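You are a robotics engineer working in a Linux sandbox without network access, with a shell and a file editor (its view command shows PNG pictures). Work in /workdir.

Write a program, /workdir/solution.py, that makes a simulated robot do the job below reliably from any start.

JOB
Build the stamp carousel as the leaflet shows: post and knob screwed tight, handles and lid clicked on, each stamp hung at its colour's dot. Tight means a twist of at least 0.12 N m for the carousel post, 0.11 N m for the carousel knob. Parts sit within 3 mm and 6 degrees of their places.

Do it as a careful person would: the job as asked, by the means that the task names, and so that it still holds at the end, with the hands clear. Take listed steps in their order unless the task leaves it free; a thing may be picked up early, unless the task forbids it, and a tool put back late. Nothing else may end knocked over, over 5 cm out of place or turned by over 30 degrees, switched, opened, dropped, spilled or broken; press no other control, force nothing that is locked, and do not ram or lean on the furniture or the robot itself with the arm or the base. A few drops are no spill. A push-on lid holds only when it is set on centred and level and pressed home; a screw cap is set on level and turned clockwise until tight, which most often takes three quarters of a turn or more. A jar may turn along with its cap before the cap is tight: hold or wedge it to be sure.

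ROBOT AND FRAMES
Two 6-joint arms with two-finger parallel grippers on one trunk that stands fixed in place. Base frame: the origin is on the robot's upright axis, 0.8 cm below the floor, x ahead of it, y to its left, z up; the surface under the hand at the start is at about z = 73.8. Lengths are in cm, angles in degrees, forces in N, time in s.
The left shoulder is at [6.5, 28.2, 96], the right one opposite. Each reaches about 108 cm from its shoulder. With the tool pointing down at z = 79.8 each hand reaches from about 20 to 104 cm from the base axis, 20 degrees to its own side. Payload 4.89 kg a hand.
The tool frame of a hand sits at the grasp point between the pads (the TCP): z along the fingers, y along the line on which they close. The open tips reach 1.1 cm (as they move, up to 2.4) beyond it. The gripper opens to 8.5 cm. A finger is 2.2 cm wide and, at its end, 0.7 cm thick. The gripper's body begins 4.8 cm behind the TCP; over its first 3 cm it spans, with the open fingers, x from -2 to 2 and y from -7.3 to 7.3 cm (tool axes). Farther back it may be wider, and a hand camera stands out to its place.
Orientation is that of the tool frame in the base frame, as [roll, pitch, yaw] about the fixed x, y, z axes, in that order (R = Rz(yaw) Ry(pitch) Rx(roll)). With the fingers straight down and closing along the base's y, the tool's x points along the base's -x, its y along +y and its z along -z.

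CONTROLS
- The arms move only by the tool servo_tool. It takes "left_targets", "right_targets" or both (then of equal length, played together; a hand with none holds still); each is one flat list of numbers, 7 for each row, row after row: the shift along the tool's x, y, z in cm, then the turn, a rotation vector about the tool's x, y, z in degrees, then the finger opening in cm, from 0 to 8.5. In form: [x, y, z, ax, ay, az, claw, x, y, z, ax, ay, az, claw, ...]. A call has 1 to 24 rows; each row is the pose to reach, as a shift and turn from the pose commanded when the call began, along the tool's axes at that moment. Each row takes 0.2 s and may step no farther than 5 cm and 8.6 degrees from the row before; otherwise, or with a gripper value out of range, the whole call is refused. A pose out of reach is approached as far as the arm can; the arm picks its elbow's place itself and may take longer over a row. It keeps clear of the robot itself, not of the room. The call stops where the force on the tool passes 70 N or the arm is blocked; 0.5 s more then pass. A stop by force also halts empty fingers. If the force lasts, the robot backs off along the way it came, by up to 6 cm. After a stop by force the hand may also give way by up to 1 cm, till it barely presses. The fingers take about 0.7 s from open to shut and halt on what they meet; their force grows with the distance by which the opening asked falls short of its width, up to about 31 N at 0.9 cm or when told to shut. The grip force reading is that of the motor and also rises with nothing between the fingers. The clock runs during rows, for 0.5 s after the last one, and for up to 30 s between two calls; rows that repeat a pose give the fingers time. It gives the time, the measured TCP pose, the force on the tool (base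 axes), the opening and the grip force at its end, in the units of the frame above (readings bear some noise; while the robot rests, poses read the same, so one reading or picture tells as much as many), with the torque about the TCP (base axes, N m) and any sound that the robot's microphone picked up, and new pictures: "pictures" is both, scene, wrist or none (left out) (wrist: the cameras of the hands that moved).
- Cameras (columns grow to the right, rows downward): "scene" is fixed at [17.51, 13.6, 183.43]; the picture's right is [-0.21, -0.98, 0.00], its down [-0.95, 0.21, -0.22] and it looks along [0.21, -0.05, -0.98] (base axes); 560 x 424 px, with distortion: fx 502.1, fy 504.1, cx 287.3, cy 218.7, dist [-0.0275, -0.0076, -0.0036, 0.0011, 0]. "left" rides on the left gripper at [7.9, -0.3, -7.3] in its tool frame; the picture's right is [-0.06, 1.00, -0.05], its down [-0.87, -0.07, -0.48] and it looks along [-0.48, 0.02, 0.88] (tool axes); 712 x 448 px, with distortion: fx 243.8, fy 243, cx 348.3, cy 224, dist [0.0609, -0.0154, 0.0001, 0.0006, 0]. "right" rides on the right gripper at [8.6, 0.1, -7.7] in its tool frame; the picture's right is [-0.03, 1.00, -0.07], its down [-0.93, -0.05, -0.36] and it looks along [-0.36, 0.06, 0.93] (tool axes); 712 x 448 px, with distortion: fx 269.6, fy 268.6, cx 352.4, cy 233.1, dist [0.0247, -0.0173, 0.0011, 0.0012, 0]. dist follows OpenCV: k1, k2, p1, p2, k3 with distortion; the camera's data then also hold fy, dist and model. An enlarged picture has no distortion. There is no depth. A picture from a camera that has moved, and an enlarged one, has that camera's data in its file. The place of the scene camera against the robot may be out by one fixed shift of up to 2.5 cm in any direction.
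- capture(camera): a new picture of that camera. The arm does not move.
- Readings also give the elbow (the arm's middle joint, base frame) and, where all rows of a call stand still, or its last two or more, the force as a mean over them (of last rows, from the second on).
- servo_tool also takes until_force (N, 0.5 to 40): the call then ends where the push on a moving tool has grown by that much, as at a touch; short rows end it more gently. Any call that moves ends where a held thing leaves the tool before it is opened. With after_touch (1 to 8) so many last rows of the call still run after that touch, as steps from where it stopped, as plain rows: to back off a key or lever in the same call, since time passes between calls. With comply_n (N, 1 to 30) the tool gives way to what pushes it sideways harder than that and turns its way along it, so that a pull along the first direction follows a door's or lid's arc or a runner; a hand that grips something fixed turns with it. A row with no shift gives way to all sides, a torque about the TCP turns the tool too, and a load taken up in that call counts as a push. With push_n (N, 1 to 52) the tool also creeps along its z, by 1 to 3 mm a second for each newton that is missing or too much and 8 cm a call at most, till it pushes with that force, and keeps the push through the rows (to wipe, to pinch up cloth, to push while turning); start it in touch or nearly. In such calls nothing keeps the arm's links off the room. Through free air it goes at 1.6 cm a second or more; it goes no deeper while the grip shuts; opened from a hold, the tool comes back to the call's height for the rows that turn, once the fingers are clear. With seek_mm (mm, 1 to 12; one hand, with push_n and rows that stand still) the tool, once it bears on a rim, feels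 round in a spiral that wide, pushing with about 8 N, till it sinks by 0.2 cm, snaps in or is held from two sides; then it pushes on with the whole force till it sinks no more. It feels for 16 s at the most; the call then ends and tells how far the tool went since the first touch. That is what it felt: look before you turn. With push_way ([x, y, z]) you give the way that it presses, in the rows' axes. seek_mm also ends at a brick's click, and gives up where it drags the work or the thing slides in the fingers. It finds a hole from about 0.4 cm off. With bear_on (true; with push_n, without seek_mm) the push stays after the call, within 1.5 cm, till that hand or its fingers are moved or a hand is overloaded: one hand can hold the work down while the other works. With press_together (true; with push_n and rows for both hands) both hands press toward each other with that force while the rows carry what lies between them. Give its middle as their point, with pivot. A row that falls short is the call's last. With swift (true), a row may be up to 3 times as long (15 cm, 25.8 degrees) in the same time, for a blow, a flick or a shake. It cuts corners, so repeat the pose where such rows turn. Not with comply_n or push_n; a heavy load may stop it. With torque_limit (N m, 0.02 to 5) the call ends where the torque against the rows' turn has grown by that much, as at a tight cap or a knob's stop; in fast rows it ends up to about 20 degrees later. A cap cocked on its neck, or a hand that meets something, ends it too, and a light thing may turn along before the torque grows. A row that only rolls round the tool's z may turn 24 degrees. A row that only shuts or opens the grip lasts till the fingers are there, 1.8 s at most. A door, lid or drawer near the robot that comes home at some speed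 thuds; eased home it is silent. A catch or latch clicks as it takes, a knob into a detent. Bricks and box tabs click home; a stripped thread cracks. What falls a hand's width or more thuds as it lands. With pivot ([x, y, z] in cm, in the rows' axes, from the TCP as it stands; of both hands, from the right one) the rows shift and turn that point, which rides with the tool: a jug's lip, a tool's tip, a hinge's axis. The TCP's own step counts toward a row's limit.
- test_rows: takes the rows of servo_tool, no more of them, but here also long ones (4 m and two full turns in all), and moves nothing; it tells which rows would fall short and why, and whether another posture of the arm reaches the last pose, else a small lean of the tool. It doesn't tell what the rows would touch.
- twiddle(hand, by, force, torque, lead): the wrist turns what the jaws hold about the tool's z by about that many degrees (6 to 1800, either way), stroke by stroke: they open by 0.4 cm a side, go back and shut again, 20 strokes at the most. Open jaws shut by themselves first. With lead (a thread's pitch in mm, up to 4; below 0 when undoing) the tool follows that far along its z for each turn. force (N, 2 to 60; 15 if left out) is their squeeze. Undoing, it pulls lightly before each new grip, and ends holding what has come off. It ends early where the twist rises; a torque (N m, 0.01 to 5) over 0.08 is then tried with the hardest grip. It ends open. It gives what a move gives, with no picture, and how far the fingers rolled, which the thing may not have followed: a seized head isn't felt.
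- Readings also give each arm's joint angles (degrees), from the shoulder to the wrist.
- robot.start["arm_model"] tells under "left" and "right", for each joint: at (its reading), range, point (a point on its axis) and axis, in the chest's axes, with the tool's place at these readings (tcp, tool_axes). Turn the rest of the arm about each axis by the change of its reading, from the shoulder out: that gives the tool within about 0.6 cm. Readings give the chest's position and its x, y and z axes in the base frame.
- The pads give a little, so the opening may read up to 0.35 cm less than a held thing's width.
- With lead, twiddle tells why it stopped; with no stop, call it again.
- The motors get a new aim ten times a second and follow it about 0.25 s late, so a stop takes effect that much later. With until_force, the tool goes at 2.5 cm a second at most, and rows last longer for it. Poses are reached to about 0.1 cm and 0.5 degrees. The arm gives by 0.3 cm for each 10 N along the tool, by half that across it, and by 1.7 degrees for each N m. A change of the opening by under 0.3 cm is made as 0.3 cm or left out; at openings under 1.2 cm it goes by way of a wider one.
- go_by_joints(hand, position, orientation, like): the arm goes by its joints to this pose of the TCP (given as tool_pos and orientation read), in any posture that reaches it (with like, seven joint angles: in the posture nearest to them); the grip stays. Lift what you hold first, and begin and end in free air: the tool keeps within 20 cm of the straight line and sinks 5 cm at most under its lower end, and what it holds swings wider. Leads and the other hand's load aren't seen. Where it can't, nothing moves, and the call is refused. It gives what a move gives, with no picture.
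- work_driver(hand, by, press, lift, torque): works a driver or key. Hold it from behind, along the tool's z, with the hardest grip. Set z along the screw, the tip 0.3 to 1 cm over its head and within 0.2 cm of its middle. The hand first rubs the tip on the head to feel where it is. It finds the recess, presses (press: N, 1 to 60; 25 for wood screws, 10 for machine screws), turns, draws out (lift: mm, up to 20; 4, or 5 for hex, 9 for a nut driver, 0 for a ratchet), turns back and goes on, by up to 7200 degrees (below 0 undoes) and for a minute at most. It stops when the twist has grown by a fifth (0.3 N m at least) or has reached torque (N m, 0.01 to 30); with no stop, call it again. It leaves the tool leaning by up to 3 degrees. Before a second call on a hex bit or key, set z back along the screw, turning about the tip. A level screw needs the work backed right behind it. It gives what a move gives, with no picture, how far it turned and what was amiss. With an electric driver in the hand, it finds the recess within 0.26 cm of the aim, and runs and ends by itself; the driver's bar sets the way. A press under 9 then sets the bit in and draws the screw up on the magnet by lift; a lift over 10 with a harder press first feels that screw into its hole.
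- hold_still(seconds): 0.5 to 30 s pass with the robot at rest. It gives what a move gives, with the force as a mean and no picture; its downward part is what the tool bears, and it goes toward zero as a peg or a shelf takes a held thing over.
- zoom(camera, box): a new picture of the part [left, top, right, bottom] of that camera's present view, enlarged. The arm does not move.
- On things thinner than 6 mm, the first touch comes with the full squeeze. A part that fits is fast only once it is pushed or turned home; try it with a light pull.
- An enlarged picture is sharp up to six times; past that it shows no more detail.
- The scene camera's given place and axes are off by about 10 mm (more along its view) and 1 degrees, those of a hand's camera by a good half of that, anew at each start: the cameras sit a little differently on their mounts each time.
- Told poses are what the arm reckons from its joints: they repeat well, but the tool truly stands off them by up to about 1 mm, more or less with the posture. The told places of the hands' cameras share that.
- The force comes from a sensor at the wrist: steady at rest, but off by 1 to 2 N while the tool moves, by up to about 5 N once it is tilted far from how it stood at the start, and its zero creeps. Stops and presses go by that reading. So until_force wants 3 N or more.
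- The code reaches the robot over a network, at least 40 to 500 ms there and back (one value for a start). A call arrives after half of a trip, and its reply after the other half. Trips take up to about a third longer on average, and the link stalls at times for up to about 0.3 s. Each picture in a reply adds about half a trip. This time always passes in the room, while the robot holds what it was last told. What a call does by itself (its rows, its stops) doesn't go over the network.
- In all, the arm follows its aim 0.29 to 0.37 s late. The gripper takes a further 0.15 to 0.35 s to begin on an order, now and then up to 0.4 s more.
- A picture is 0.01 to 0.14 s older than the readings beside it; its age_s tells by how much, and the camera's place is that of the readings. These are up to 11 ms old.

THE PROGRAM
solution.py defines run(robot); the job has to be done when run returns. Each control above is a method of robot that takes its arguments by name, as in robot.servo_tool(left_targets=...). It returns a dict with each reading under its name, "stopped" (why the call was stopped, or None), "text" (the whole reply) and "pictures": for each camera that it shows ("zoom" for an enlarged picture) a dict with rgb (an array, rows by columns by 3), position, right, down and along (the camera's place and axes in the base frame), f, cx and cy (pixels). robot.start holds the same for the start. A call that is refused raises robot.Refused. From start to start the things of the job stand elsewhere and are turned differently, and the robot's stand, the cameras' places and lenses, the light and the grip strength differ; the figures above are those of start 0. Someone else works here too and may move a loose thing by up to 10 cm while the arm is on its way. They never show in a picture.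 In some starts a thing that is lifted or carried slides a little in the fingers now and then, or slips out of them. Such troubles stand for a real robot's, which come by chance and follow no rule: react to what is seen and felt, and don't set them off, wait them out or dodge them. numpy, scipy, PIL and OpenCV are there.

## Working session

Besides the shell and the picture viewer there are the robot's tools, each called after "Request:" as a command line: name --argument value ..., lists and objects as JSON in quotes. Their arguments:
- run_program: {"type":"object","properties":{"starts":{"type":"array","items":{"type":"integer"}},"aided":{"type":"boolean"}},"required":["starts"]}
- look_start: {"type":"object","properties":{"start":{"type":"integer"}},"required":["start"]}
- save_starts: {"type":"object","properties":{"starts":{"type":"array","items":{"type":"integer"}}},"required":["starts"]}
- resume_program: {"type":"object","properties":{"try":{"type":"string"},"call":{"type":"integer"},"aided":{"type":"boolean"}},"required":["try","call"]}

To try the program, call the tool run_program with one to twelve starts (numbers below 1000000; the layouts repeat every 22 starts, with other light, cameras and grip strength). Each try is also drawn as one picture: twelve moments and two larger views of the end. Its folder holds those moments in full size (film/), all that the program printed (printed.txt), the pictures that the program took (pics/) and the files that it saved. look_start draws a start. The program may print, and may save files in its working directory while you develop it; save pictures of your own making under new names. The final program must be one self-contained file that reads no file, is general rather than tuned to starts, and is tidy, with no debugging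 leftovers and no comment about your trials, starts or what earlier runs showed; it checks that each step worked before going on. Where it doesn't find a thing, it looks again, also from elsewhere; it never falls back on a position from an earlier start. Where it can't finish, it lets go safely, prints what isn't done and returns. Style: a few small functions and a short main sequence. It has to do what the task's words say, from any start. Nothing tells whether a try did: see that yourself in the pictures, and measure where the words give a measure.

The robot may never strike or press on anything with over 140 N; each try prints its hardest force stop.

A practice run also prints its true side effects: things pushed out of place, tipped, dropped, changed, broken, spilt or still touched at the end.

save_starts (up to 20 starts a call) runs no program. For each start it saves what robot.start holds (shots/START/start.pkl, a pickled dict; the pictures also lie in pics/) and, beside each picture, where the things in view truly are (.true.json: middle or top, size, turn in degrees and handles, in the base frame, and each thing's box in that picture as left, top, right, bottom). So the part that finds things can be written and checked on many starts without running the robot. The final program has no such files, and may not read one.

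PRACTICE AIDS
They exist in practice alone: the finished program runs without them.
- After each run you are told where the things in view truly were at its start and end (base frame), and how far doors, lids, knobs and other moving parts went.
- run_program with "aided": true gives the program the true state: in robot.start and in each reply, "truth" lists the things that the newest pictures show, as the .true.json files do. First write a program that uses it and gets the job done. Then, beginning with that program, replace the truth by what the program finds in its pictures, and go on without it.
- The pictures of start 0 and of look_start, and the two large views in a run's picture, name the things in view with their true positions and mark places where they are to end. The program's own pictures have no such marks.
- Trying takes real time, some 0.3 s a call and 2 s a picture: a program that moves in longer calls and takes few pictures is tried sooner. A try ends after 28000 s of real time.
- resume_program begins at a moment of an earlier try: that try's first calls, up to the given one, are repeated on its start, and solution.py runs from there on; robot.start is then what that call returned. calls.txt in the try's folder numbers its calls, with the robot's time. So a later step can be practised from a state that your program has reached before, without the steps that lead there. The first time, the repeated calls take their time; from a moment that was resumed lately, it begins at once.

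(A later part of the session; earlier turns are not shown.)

```bash
cd /workdir && ls && wc -l src/*.py && cat src/a_geometry.py src/b_shapes.py src/c_kit.py
```

```text
build.sh
pics
runs
shots
solution.py
src
start0
tmp
   85 src/a_geometry.py
   63 src/b_shapes.py
  159 src/c_kit.py
  340 src/d_vision.py
  184 src/e_arms.py
  212 src/f_bench.py
  423 src/g_work.py
 1466 total
"""Builds the stamp carousel: post, bearing, disc, collar, knob, six stamps, ink pad and lid.

The parts are found by fitting their shapes to the pictures of the hand cameras. Every move is planned
against what has been seen, and every step is checked and, if need be, tried again.
"""
import itertools
from collections import namedtuple
from contextlib import suppress
from functools import cache, cached_property, partial

import cv2
import numpy as np
from scipy.optimize import least_squares
from scipy.spatial import cKDTree
from scipy.spatial.transform import Rotation

inv, norm = np.linalg.inv, np.linalg.norm
UP = np.array([0.0, 0.0, 1.0])


class Trouble(Exception):
    """A step did not work out."""


class Lost(Trouble):
    """A part was looked for everywhere in vain."""


# ---------------------------------------------------------------- poses (4 x 4; cm and degrees)

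def shift(x=0.0, y=0.0, z=0.0):
    pose = np.eye(4)
    pose[:3, 3] = x, y, z
    return pose


def turn(x=0.0, y=0.0, z=0.0):
    """The turn by a rotation vector."""
    pose = np.eye(4)
    pose[:3, :3] = cv2.Rodrigues(np.radians([x, y, z]).astype(float))[0]
    return pose


def about(point, rotation):
    return shift(*point) @ rotation @ shift(*-point)


def turn_of(pose):
    return Rotation.from_matrix(pose[..., :3, :3]).as_rotvec(degrees=True)


def tilt_of(pose):
    return np.degrees(np.arccos(np.clip(pose[..., 2, 2], -1, 1)))


def apply(pose, points):
    return np.asarray(points) @ pose[:3, :3].T + pose[:3, 3]


def unit(vectors):
    return vectors / np.maximum(norm(vectors, axis=-1, keepdims=True), 1e-9)


def swing(start, end):
    """The shortest turn that takes one direction to another."""
    axis = np.cross(start, end)
    return turn(*unit(axis) * np.degrees(np.arctan2(norm(axis), np.dot(start, end))))


def heading(vector):
    return np.degrees(np.arctan2(vector[..., 1], vector[..., 0]))


def lattice(pose, half_x, half_y, step):
    """A grid of points in the xy plane of a pose."""
    x, y = (np.arange(-round(half / step), round(half / step) + 1) * step for half in (half_x, half_y))
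    return apply(pose, np.stack(np.meshgrid(x, y, [0.0], indexing="ij"), -1)[:, :, 0])


def circle(radius, height, count=8):
    angle = np.linspace(0, 2 * np.pi, count, endpoint=False)
    return np.column_stack([radius * np.cos(angle), radius * np.sin(angle), np.full(count, height)])


LEVEL, DOWN = np.eye(4), turn(y=180)


# ---------------------------------------------------------------- shapes

class Round:
    """A turned body about an upright axis: (radius, height) pairs from the bottom up."""

    def __init__(self, *profile, at=LEVEL):
        self.profile, self.at = profile, at

    def holds(self, points):
        x, y, z = np.moveaxis(apply(inv(self.at), points), -1, 0)
        radii, heights = zip(*self.profile)
        return np.hypot(x, y) < np.interp(z, heights, radii, 0, 0) - 0.01

    def edges(self, eye):
        """Points on the rims and on the flanks as seen from the eye, each with its edge's direction."""
        eye = apply(inv(self.at), eye)
        rims = [circle(radius, height, int(10 + 14 * radius)) for radius, height in self.profile]
        lines = [np.hstack([rim, unit(np.cross(UP, rim))]) for rim in rims]
        for (r0, z0), (r1, z1) in itertools.pairwise(self.profile):
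            cos = (r0 + (r1 - r0) * (eye[2] - z0) / max(z1 - z0, 1e-6)) / max(norm(eye[:2]), 1e-6)
            if abs(cos) < 1:
                for angle in np.arctan2(eye[1], eye[0]) + np.arccos(cos) * np.array([-1, 1]):
                    way = np.array([np.cos(angle), np.sin(angle), 0])
                    lines.append(segment(r0 * way + z0 * UP, r1 * way + z1 * UP))
        return placed(self.at, np.vstack(lines))

    def skin(self):
        """Points all over the surface."""
        outline = itertools.pairwise([*self.profile, (0, self.profile[-1][1])])
        rings = np.vstack([np.linspace(a, b, int(norm(np.subtract(a, b)) / 0.3) + 2) for a, b in outline])
        return apply(self.at, np.vstack([circle(r, z, 4 * int(1 + 5.5 * r)) for r, z in rings]))


class Box:
    """A box of a given length and width between two heights."""

    def __init__(self, length, width, bottom, top, at=LEVEL):
        self.half = np.array([length, width, top - bottom]) / 2
        self.at = at @ shift(z=(bottom + top) / 2)
        corners = np.unique(np.array(list(itertools.product((-1, 1), repeat=3))) * self.half + 0.0, axis=0)
        self.lines = [segment(a, b) for a, b in itertools.combinations(corners, 2) if np.sum(a != b) == 1]

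    def holds(self, points):
        return np.all(np.abs(apply(inv(self.at), points)) < self.half - 0.01, -1)

    def edges(self, eye):
        return placed(self.at, np.vstack(self.lines))

    def skin(self):
        grid = np.stack(np.meshgrid(*[np.linspace(-half, half, int(half / 0.15) + 2) for half in self.half]), -1)
        return apply(self.at, grid[np.any(np.abs(grid) == self.half, -1)])


def segment(start, end):
    count = int(1 + 4.1 * norm(end - start) ** 0.8)
    points = start + np.outer((np.arange(count) + 0.5) / count, end - start)
    return np.hstack([points, np.tile(unit(end - start), (count, 1))])


def placed(pose, edges):
    return np.hstack([apply(pose, edges[:, :3]), edges[:, 3:] @ pose[:3, :3].T])


# ---------------------------------------------------------------- the kit

Grip = namedtuple("Grip", "height width axes sill", defaults=[-np.inf])
Grip.__doc__ = "The pads meet this high on the part's axis, close along y of any of the axes and stay above the sill."

ALL_ROUND = [turn(z=angle) for angle in range(0, 360, 15)]
ACROSS, ALONG, ENDWISE = [LEVEL, turn(z=180)], [turn(z=90), turn(z=-90)], [turn(x=90), turn(x=-90)]

# Logarithms of red / green, blue / green and green, less those of the mat.
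COLOURS = dict(red=(1.05, -0.11, -0.65), orange=(0.66, -0.82, -0.15), yellow=(0.25, -1.25, 0.3),
               green=(-0.66, -0.54, 0.05), blue=(-0.38, 0.54, -0.25), purple=(0.44, 0.63, -0.5),
               brass=(0.33, -1.17, -0.17), wood=(0.35, -0.44, -0.14), cream=(0.11, -0.1, 0.43),
               grey=(0.05, 0.01, 0.04), steel=(0.03, 0.0, -0.3), navy=(-0.04, 0.45, -0.9), black=(0.07, 0.0, -0.73))
DOTS = {colour: turn(z=60 * k) for k, colour in enumerate(("red", "orange", "yellow", "green", "blue", "purple"))}


class Kind:
    """A sort of part at its nominal size: its shape and colours, how it can lie and how it can be held.

    paint and marks give points that show each colour; marks are on the top only.
    period is the turn about its axis after which it looks the same, 0 for a round part.
    convincing is the agreement with the pictures from which it counts as found.
    """

    def __init__(self, solids, paint=(), marks=(), period=0, lying=(), grips=(), convincing=0.22):
        self.solids, self.period, self.rests, self.grips = solids, period, [LEVEL, *lying], grips
        self.paint, self.marks, self.convincing = dict(paint), dict(marks), convincing
        self.skin = np.vstack([solid.skin() for solid in solids])
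        self.centre = (self.skin.min(0) + self.skin.max(0)) / 2
        self.radius = norm(self.skin - self.centre, axis=1).max()
        self.tree, self.sketches = cKDTree(self.skin), {}

    def edges(self, eye):
        """The edges that the part itself does not hide from the eye."""
        edges = np.vstack([solid.edges(eye) for solid in self.solids])
        rays = edges[:, None, :3] + unit(eye - edges[:, None, :3]) * np.geomspace(0.06, 8, 28)[:, None]
        return edges[~np.any([solid.holds(rays).any(1) for solid in self.solids], 0)]

    def sketch(self, eye):
        """Some of the edges as seen from about that direction."""
        way = tuple(np.round(7 * unit(eye - self.centre)))
        if way not in self.sketches:
            edges = self.edges(self.centre + 40 * unit(np.array(way)))
            self.sketches[way] = edges[::1 + len(edges) // 90]
        return self.sketches[way]

    def colours(self, pose):
        return self.paint | self.marks if pose[2, 2] > 0.7 else self.paint


def ring_kind(radius, height, colour):
    return Kind([Round((radius, 0), (radius, height)), Round((0.495, height)), Round((0.495, 0))],
                {colour: circle(radius / 2 + 0.25, 0.7)}, lying=[turn(y=90)],
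                grips=[Grip(0.55, 2 * radius, ALL_ROUND), Grip(height / 2, height, ENDWISE)], convincing=0.36)


def block_kind(colour):
    return Kind([Box(3.86, 2.0, 0.25, 1.68), Box(3.6, 1.75, 0, 0), Round((0.32, 1.68), (0.32, 2.16), (0.23, 2.34))],
                {colour: lattice(shift(z=1.25), 1.2, 0.4, 0.6)}, period=180,
                lying=[turn(x=90), turn(y=90), turn(x=140)], grips=[Grip(1.1, 2.0, ACROSS), Grip(1.1, 3.86, ALONG)])


def stamp_kind(block):
    """A block with its handle on."""
    return Kind([*block.solids[:2], Round(*HANDLE.solids[0].profile, at=ON_BLOCK)],
                block.paint | {"wood": apply(ON_BLOCK, HANDLE.paint["wood"])}, period=180,
                lying=[turn(x=88), turn(y=104)],
                grips=[Grip(5.85, 2.21, ALL_ROUND, 5.0), Grip(1.0, 3.86, ALONG), Grip(1.0, 2.0, ACROSS)])


STUD, FRAME, LOGO, ON_BLOCK = shift(0, 4.74), shift(0, -7.35) @ turn(z=90), shift(-4.73, 4.77), shift(z=1.68)
IN_SLOT = shift(5.36, 0, -4.38) @ turn(z=90)
TABLE, BASE_HEIGHT, MAT_HEIGHT = 73.8, 1.35, 0.55

MAT = Kind([Box(31.7, 80.2, 0, 0), *[Round((0.3, 0), (0.3, 0.55), at=shift(*peg)) for peg in
                                     [(11.2, 17.4), *itertools.product((5.7, 11.65), (-18.6, -25.1, -31.6))]]],
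           {"grey": circle(12, 0)})
BASE = Kind([Box(11.9, 23.1, -1.2, -0.08), Round((0.41, 0), (0.41, 1.2), (0.31, 1.33), at=STUD),
             Box(5.02, 7.35, 0.36, 0.36, at=FRAME), Box(5.62, 7.95, 0, 0.36, at=FRAME)],
            {"black": lattice(LEVEL, 3, 9, 3)}, period=360)
POST = Kind([Round((1.02, 0), (1.02, 6.35), (0.46, 6.35), (0.46, 10), (0.29, 10), (0.29, 11.1))],
            {"steel": np.outer(range(1, 10), UP)}, lying=[turn(y=90)],
            grips=[Grip(5.7, 2.04, ALL_ROUND), Grip(4.0, 2.04, ACROSS)])
BEARING, COLLAR = ring_kind(1.486, 0.92, "brass"), ring_kind(1.118, 0.89, "grey")
DISC = Kind([Round((7, 0), (7, 0.45)), Round((7, 0.62)), Round((6.43, 0.62)), Round((1.49, 0.47), (1.49, 1.83)),
             Round((0.487, 1.83)), *[Round((0.68, 0.47), at=way @ shift(3.07)) for way in DOTS.values()],
             *[Box(1.68, 1.16, 0.47, 0.47, at=way @ shift(5.66)) for way in DOTS.values()]],
            {"cream": circle(4.3, 0.4, 12)},
            {colour: apply(way @ shift(3.07), circle(0.3, 0.47, 3)) for colour, way in DOTS.items()},
            period=360, grips=[Grip(1.4, 2.98, ALL_ROUND, 0.5)])
KNOB = Kind([Round((0.9, 0), (0.9, 1.2), (1.365, 1.43), (1.365, 2.46))], {"brass": circle(0.9, 1.9)},
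            lying=[turn(y=82), DOWN], grips=[Grip(1.95, 2.75, ALL_ROUND)], convincing=0.33)
HANDLE = Kind([Round((0.79, 0), (0.79, 0.84), (0.48, 1.31), (0.48, 3.17), (1.04, 3.17), (1.106, 3.42),
                     (1.106, 4.72), (0.555, 5.31))],
              {"wood": np.vstack([circle(0.4, 0.4, 4), np.outer([1.3, 2, 2.7, 4.9], UP), circle(0.75, 4)])},
              lying=[turn(y=84.5)],
              grips=[Grip(4.07, 2.21, ALL_ROUND), Grip(2.65, 5.31, ENDWISE), Grip(0.45, 1.58, ACROSS)])
PAD = Kind([Box(4.8, 7.15, 0, 1.1), Box(4.42, 6.8, 1.1, 1.8), Box(3.72, 6.15, 1.8, 1.8)],
           {"navy": lattice(shift(z=1.2), 1.5, 3, 1.5)}, period=180, lying=[turn(y=90), DOWN],
           grips=[Grip(0.85, 7.15, ACROSS, 0.42), Grip(0.6, 7.15, ACROSS), Grip(0.6, 4.8, ALONG)])
LID = Kind([Box(4.98, 7.33, 0, 0.95), Box(3.09, 4.57, 0.95, 0.95), Round((0.81, 0.95))],
           {"cream": np.sign(circle(1, 1).round(3)) * [2, 3, 0.8]}, {"navy": circle(1, 0.95) * [1.2, 1.7, 1]},
           period=180, lying=[turn(y=75), DOWN], grips=[Grip(0.55, 7.33, ACROSS), Grip(0.55, 4.98, ALONG)])
BLOCKS = {colour: block_kind(colour) for colour in DOTS}
STAMPS = {colour: stamp_kind(block) for colour, block in BLOCKS.items()}
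KIT = [("disc", DISC), ("lid", LID), ("pad", PAD), *BLOCKS.items(), ("bearing", BEARING), ("knob", KNOB),
       *[("handle", HANDLE)] * 6, ("post", POST), ("collar", COLLAR)]


class Part:
    """A thing on the bench and where it is believed to be; fixed on a host, it goes along with it."""

    def __init__(self, name, kind, size=1.0, pose=None):
        self.name, self.kind, self.size, self.host, self.local = name, kind, size, None, pose

    @property
    def pose(self):
        return self.host.pose @ self.local if self.host else self.local

    @pose.setter
    def pose(self, pose):
        self.local = inv(self.host.pose) @ pose if self.host else pose

    @property
    def frame(self):
        """Takes nominal points of its kind to the base frame."""
        return self.pose @ np.diag([self.size] * 3 + [1])

    @property
    def centre(self):
        return apply(self.frame, self.kind.centre)

    @property
    def skin(self):
        return apply(self.frame, self.kind.skin)

    def at(self, pose):
        """A copy in another place."""
        return Part(self.name, self.kind, self.size, pose)

    def place(self, nominal):
        """Where a nominal pose on this part is."""
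        return self.pose @ shift(*nominal[:3, 3] * (self.size - 1)) @ nominal

    def fix_on(self, host):
        self.host, self.pose = host, self.pose
        return self

    def alike(self, pose):
        """The poses in which the part looks the same as in this one."""
        return [pose @ turn(z=angle) for angle in range(0, 360, self.kind.period or 15)]

    def off(self, pose):
        """How far the part is from a pose: sideways, upward and in degrees."""
        gap = self.centre - self.at(pose).centre
        angles = norm(turn_of(inv(self.pose) @ self.alike(pose)), axis=1)
        return norm(gap[:2]), gap[2], angles.min() if self.kind.period else tilt_of(inv(self.pose) @ pose)
```

```bash
cd /workdir && cat src/d_vision.py
```

```text
# ---------------------------------------------------------------- seeing

# How far a fit may shift (cm), turn (degrees) and resize a part.
FREE, UPRIGHT, FLAT = (1, 1, 1, 10, 10, 10, 0), (1, 1, 1, 0, 0, 10, 0), (1, 1, 0, 0, 0, 10, 0)
SLIDING = (1, 0.05, 1, 0.2, 10, 0.2, 0)


def camera_pose(shot):
    pose = shift(*shot["position"])
    pose[:3, :3] = Rotation.from_matrix(np.column_stack([shot[k] for k in ("right", "down", "along")])).as_matrix()
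    return pose


def blur(image, sigma):
    return cv2.GaussianBlur(image, (0, 0), sigma)


def pixels(image, places, border=cv2.BORDER_CONSTANT):
    return cv2.remap(image, places.astype(np.float32), None, cv2.INTER_LINEAR, borderMode=border)


class Picture:
    """An enlarged picture of a hand camera, of something at a given distance."""

    def __init__(self, shot, hand, distance):
        self.rgb, self.f, self.middle = shot["rgb"], shot["f"], np.array([shot["cx"], shot["cy"]])
        self.hand, self.tool, self.width = hand, camera_pose(shot) @ inv(hand.told_mount), hand.width
        self.density = self.f / distance
        self.log = blur(np.log(self.rgb + np.float32(25)), 1)
        self.hues = np.log(blur(self.rgb + np.float32(6), 1)) @ np.float32([[1, 0, 0], [-1, -1, 1], [0, 1, 0]])
        self.grain = self.edge_field(max(1.0, 0.06 * self.density))
        self.likenesses = {}

    def edge_field(self, sigma):
        """The direction of the edges as a doubled angle, of length 1 where they are clear."""
        down, right = np.gradient(blur(self.log, sigma) * np.float32(sigma), axis=(0, 1))
        field = np.dstack([(down ** 2 - right ** 2).sum(-1), -2 * (down * right).sum(-1)])
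        strength = norm(field, axis=-1)
        nearby = cv2.dilate(strength, np.ones((2 * int(2 * sigma) + 1,) * 2))
        return field / (0.75 * strength + 0.25 * nearby + 0.02 ** 2)[..., None]

    @property
    def pose(self):
        return self.tool @ self.hand.mount

    @property
    def eye(self):
        return self.pose[:3, 3]

    def project(self, points):
        pose = self.pose
        local = (points - pose[:3, 3]) @ pose[:3, :3]
        return self.middle + self.f * local[..., :2] / np.maximum(local[..., 2:], 0.1)

    def rays(self, places):
        return unit(np.insert((places - self.middle) / self.f, 2, 1, -1) @ self.pose[:3, :3].T)

    def sample(self, image, points):
        return pixels(image, self.project(points), cv2.BORDER_REPLICATE)

    def likeness(self, colour):
        """How much each pixel looks like a colour, from 0 to 1."""
        if colour not in self.likenesses:
            hue = np.float32(COLOURS[colour])
            spread = np.float32([0.08 + 0.15 * abs(hue[0]), 0.1 + 0.12 * abs(hue[0]) + 0.35 * abs(hue[1]), 0.45])
            misfit = (((self.hues - self.hand.mat_hue - hue) / spread) ** 2).sum(-1)
            self.likenesses[colour] = 1 / (1 + (misfit / 4) ** 2)
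        return self.likenesses[colour]

    def shows(self, points, scenery=None):
        """Which points are in the picture and behind neither the fingers nor the scenery."""
        places = self.project(points)
        seen = np.all((places > 3) & (places < np.subtract(self.rgb.shape[1::-1], 4)), -1)
        if scenery:
            balls = finger_balls(self.width)
            centres, sights = apply(self.tool, balls[:, :3]) - self.eye, points - self.eye
            along = np.minimum(unit(sights) @ centres.T, norm(sights, axis=1)[:, None])
            misses = (centres ** 2).sum(1) + along ** 2 - 2 * along * (unit(sights) @ centres.T)
            seen &= np.all(misses > (balls[:, 3] + 0.1) ** 2, 1) & ~scenery.hides(points, self.eye)
        return seen

    def support(self, edges, shifts=np.zeros((1, 3))):
        """How well each of the edges, shifted each way, runs along an edge of the picture."""
        places, middle = self.project(edges[:, :3]), edges[:, :3].mean(0)
        right, down = unit(self.project(edges[:, :3] + 0.01 * edges[:, 3:]) - places).T
        field = pixels(self.grain, places + (self.project(middle + shifts) - self.project(middle))[:, None])
        return field[..., 0] * (right ** 2 - down ** 2) + field[..., 1] * 2 * right * down

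    def tint(self, part, shifts=np.zeros((1, 3)), scenery=None):
        """How well the colours agree with those of a part that is shifted each way."""
        frame, tints = part.frame, []
        for colour, points in part.kind.colours(frame).items():
            points = apply(frame, points.reshape(-1, 3))
            if len(points := points[self.shows(points, scenery)] if scenery else points):
                tints.append(pixels(self.likeness(colour), self.project(points + shifts[:, None])).mean(1) + 0.02)
        return np.prod(tints, 0) ** (1 / len(tints)) if tints else [0.5]

    def edges_of(self, part, scenery):
        edges = placed(part.frame, part.kind.edges(apply(inv(part.frame), self.eye)))
        return edges[self.shows(edges[:, :3], scenery)]

    def offsets(self, edges, reach):
        """For each edge point: the point, the way across the edge, how far off it is seen and how clearly."""
        points = edges[:, :3]
        across = unit(np.cross(edges[:, 3:], points - self.eye))
        pixel = norm(points.mean(0) - self.eye) / self.f
        span = max(2, reach / pixel)
        steps = np.arange(-int(span) - 2, int(span) + 3)
        lines = points[:, None] + across[:, None] * pixel * steps[:, None]
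        profile = np.mean([self.sample(self.log, lines + k * pixel * edges[:, None, 3:]) for k in (-2, 0, 2)], 0)
        slope = norm(profile[:, 2:] - profile[:, :-2], axis=-1)
        a, b, c = slope[:, :-2], slope[:, 1:-1], slope[:, 2:]
        merit = ((b > a) & (b >= c)) * b / (b + 0.15) * np.exp(-(steps[2:-2] / span) ** 2)
        best = np.arange(len(points)), merit.argmax(1)
        a, b, c = a[best], b[best], c[best]
        offset = steps[2:-2][best[1]] + np.clip((a - c) / (2 * (a - 2 * b + c) - 1e-9), -0.5, 0.5)
        return np.column_stack([points, across, offset * pixel, (merit[best] > 0) * b ** 2 / (b ** 2 + 0.06 ** 2)])


def agreement(part, pictures, scenery):
    """How well the pictures bear out a part's place, from 0 to 1."""
    scores, weights = [0.0], [5.0]
    for picture in pictures:
        edges = picture.edges_of(part, scenery)
        if len(edges):
            scores.append(picture.support(edges).mean() * picture.tint(part, scenery=scenery)[0])
            weights.append(len(edges))
    return np.average(scores, weights=weights)


def fit(part, pictures, scenery, give=FREE, reach=0.35, axes=LEVEL):
    """Moves a part until its edges lie on those in the pictures, and tells how well they agree."""
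    moved, stiffness = np.zeros(7), np.diag(0.03 / (np.array(give) + 1e-6)) ** 2
    for limit in np.geomspace(reach, 0.05, 9):
        seen = [picture.offsets(edges, limit) for picture in pictures if len(edges := picture.edges_of(part, scenery))]
        if not seen:
            return 0.0
        points, across, offset, clearness = np.split(np.vstack(seen), [3, 6, 7], 1)
        centre, basis = part.centre, axes[:3, :3]
        effect = np.column_stack([across @ basis, np.radians(np.cross(points - centre, across)) @ basis,
                                  ((points - centre) * across).sum(1)])
        step = np.zeros(7)
        for _ in range(5):
            weighted = effect * clearness / (1 + ((offset - effect @ step[:, None]) * 4 / limit) ** 2)
            step = np.linalg.solve(weighted.T @ effect + stiffness, weighted.T @ offset[:, 0] - stiffness @ moved)
        moved += step
        part.size *= 1 + step[6]
        part.pose = shift(*centre + basis @ step[:3]) @ turn(*basis @ step[3:6]) @ shift(*-part.centre) @ part.pose
    return agreement(part, pictures, scenery)


def resting(part, spot, attitude):
    """The pose of a part that lies in an attitude with its middle over a spot."""
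    turned = part.at(attitude)
    return shift(*spot - [*turned.centre[:2], turned.skin[:, 2].min()]) @ attitude


def likely_spots(part, pictures, scenery, count):
    """The spots on the bench that have the colours of a part, lying as it does, and some edges about them."""
    places = scenery.spots[:, None] + part.centre[2] * UP
    spreads = {colour: max(0.4, 0.7 * norm(apply(part.frame, points)[..., :2], axis=-1).mean())
               for colour, points in part.kind.colours(part.pose).items()}
    total, views = np.zeros((2, len(places), 1))
    for picture in pictures:
        def around(image, spread):
            return pixels(blur(cv2.pyrDown(image), spread * picture.density / 2), picture.project(places) / 2)
        tints = [around(picture.likeness(colour), spread) ** (1 / len(spreads)) for colour, spread in spreads.items()]
        busy = around(norm(picture.grain, axis=-1), max(spreads.values()))
        total += picture.shows(places) * np.sqrt(busy * np.prod(tints, 0))
        views += picture.shows(places)
    merit, chosen = np.ravel(total / (views + 0.3) * (views > 1)), []
    least = 0.4 * merit.max()
    while len(chosen) < count and merit.max() > least:
        chosen.append(scenery.spots[merit.argmax()])
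        merit[np.abs(scenery.spots - chosen[-1]).max(1) < 1.2] = 0
    return chosen


def best_near(part, spot, poses, pictures):
    """The best match, and its pose, among some poses that are moved to about a spot."""
    shifts = lattice(LEVEL, 1, 1, 0.2).reshape(-1, 3)
    scores = np.zeros((len(poses), len(shifts)))
    pictures = [picture for picture in pictures if picture.shows(spot)]
    for (k, pose), picture in itertools.product(enumerate(poses), pictures):
        guess = part.at(shift(*spot) @ pose)
        edges = placed(guess.frame, part.kind.sketch(apply(inv(guess.frame), picture.eye)))
        scores[k] += (picture.support(edges, shifts).mean(1) + 0.1) * picture.tint(guess, shifts)
    k, j = np.unravel_index(scores.argmax(), scores.shape)
    return scores[k, j] / (len(pictures) + 0.2), part.at(shift(*spot + shifts[j]) @ poses[k])


def refit(part, pictures, scenery, leans=((0, 0),)):
    """The best fit, and how convincing it is, that is found from a part's pose leant in several ways."""
    pictures, fits = [picture for picture in pictures if picture.shows(part.centre)], []
    for lean in leans:
        guess = part.at(about(part.centre, turn(*lean)) @ part.pose)
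        fit(guess, pictures, scenery, (1, 1, 0.1 if any(lean) else 0.01, 0.5, 0.5, 10, 0))
        fits.append((fit(guess, pictures, scenery, reach=0.2) * scenery.plausibility(guess), guess))
        guess.score = fits[-1][0]  #DEBUG
    return max(fits, key=first)


def search(part, pictures, scenery, count=1):
    """Up to so many of such parts as the pictures show, the most convincing first."""
    kind, fits = part.kind, []
    for rest in kind.rests:
        yaws = np.arange(0, max(1, 360 if abs(rest[2, 2]) < 0.99 else kind.period), min(15, 50 / kind.radius))
        poses = [turn(z=yaw) @ resting(part, 0 * UP, rest) for yaw in yaws]
        spots = likely_spots(part.at(poses[0]), pictures, scenery, 8 * count + 300 // len(poses))
        guesses = ranked(best_near(part, spot, poses, pictures) for spot in spots)
        fits += [refit(guess, pictures, scenery) for guess in itertools.islice(apart(guesses, scenery), count + 2)]
    search.last, search.all = list(apart(ranked(fits, 0.05), scenery)), fits  #DEBUG
    return list(apart(ranked(fits, kind.convincing), scenery))[:count]


def first(pair):
    return pair[0]


def ranked(scored, least=0.0):
    return [thing for score, thing in sorted(scored, key=first, reverse=True) if score > least]


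def apart(guesses, scenery):
    """Those guesses that take up the room neither of an earlier one nor of a known thing."""
    taken = list(scenery.parts)
    for guess in guesses:
        if not any(overlap(guess, other) for other in taken):
            taken.append(guess)
            yield guess


def overlap(part, other):
    """Whether a good share of a part would be inside another."""
    if norm(part.centre - other.centre) > part.kind.radius + other.kind.radius:
        return False
    core = apply(inv(other.frame), part.centre + 0.9 * (part.skin - part.centre))
    return np.any([solid.holds(core) for solid in other.kind.solids], 0).mean() > 0.15


def find_base(picture, middle):
    """Roughly where the base lies: the dark rectangle of its size."""
    grid = lattice(shift(*middle), 45, 55, 0.2)
    grey = cv2.medianBlur(picture.sample(picture.rgb, grid).max(-1), 5)
    found = []
    for level in np.geomspace(15, 120, 25):
        dark = cv2.morphologyEx(np.uint8(grey < level), cv2.MORPH_CLOSE, np.ones((3, 3)))
        for outline in cv2.findContours(dark, cv2.RETR_LIST, cv2.CHAIN_APPROX_SIMPLE)[0]:
            (column, row), (a, b), angle = cv2.minAreaRect(outline)
            if abs(max(a, b) * 0.2 - 24) < 3 and abs(min(a, b) * 0.2 - 13) < 2.2:
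                found.append((cv2.contourArea(outline) / a / b, int(row), int(column), 90 * (b > a) - angle))
    if not found or max(found)[0] < 0.75:
        raise Trouble("the base is not to be seen")
    _, row, column, yaw = max(found)
    return shift(*grid[row, column]) @ turn(z=(yaw + 90) % 180 - 90)


def triangulate(one, other):
    """The points of the features that two pictures have in common."""
    (spots_a, looks_a), (spots_b, looks_b) = (cv2.SIFT_create(contrastThreshold=0.02).detectAndCompute(p.rgb, None)
                                              for p in (one, other))
    pairs = cv2.BFMatcher(crossCheck=True).match(looks_a, looks_b)
    a = one.rays(np.array([spots_a[pair.queryIdx].pt for pair in pairs]))
    b = other.rays(np.array([spots_b[pair.trainIdx].pt for pair in pairs]))
    normal, gap = np.cross(a, b), other.eye - one.eye
    depth = (np.cross(gap, b) * normal).sum(1) / (normal ** 2).sum(1)
    return (one.eye + a * depth[:, None])[np.abs(unit(normal) @ gap) < 0.3]


def find_leaflet(pictures, base):
    """The leaflet on its stand, as a board to keep clear of."""
    points = apply(inv(base.pose), triangulate(*pictures))
    points = points[np.all((points > [8, -45, 0]) & (points < [60, 45, 35]), 1)]
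    if len(points) < 25:
        raise Trouble("the leaflet is not to be seen")
    triples = np.random.default_rng(0).choice(points, (300, 3))
    points = max((points[np.abs((points - a) @ unit(np.cross(b - a, c - a))) < 0.3]
                  for a, b, c in triples if norm(np.cross(b - a, c - a)) > 1), key=len)
    normal = np.linalg.svd(points - points.mean(0), full_matrices=False)[2][2]
    normal *= np.sign(normal[0])
    board = shift(*points.mean(0)) @ turn(z=heading(normal)) @ turn(y=-np.degrees(np.arcsin(normal[2])))
    _, across, up = apply(inv(board), points).T
    foot = (-BASE_HEIGHT - MAT_HEIGHT - board[2, 3]) / board[2, 2]
    sheet = Box(0.6, np.ptp(across) + 6, foot, up.max() + 3, at=shift(0.3, (across.min() + across.max()) / 2))
    return Part("leaflet", Kind([sheet]), pose=base.pose @ board)


class Scenery:
    """The mat, the table and some of the things on them, as they stand now."""

    def __init__(self, parts, mat):
        self.parts, self.mat = parts, mat
        pegs = apply(mat.frame, MAT.skin[MAT.skin[:, 2] > 0.1])
        self.tree = cKDTree(np.vstack([pegs, *[part.skin for part in parts]]), balanced_tree=False)

    def inside_mat(self, points):
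        return (MAT.solids[0].half - np.abs(apply(inv(self.mat.frame), points)))[..., :2].min(-1)

    def floor(self, points):
        return self.mat.pose[2, 3] - MAT_HEIGHT * (self.inside_mat(points) < -0.5)

    def distance(self, points, limit):
        return np.minimum(self.tree.query(points, distance_upper_bound=limit)[0], limit)

    def clearance(self, balls):
        """How far each set of balls stays from the things, from the robot's chest and, counted threefold, from the floor."""
        centres, radii = balls[..., :3], balls[..., 3]
        gaps = np.minimum(3 * (centres[..., 2] - radii - self.floor(centres)),
                          np.maximum(centres[..., 0] - radii - 16.5, centres[..., 2] - 103))
        for some, limit in ((radii <= 1, 2.5), (radii > 1, 7.5)):
            gaps[some] = np.minimum(gaps[some], self.distance(centres[some], limit) - radii[some])
        return gaps.min(-1)

    def hides(self, points, eye):
        rays = points[:, None] + unit(eye - points)[:, None] * np.arange(0.6, 16, 0.35)[:, None]
        return np.any(self.distance(rays, 0.3) < 0.22, 1)

    def plausibility(self, part):
        """1 for a part that stands on something; less if it is overturned, sunk into the floor or afloat."""
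        skin = part.skin
        sunk = np.quantile(self.mat.pose[2, 3] - MAT_HEIGHT * (self.inside_mat(skin) < 0.3) - skin[:, 2], 0.995)
        afloat = min((skin[:, 2] - self.floor(skin)).min(), self.distance(skin, 1).min())
        return np.interp(tilt_of(part.pose), [30, 90, 130], [1, 0.9, 0.75]) / (1 + (max(sunk, afloat, 0) / 0.5) ** 4)

    @cached_property
    def spots(self):
        """Free places where something may lie: on the table, the mat, the base and the disc."""
        spots = lattice(self.mat.pose @ shift(6), 36, 62, 0.65).reshape(-1, 3)
        spots[:, 2] = self.floor(spots)
        for part in self.parts:
            local = apply(inv(part.frame), spots)
            if part.name == "leaflet":
                spots = spots[(local[:, 0] < 0) | (np.abs(local - part.kind.centre)[:, 1] > part.kind.solids[0].half[1] - 4)]
            elif part.kind in (BASE, DISC):
                inside, top = (-0.5, 0) if part.kind is BASE else (0.2, 0.47)
                over = local[part.kind.solids[0].holds(local * [1, 1, 0] + inside * UP)]
                spots = np.vstack([spots, apply(part.frame, over * [1, 1, 0] + top * UP)])
        return spots[self.distance(spots + 0.9 * UP, 1) > 0.5]
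```

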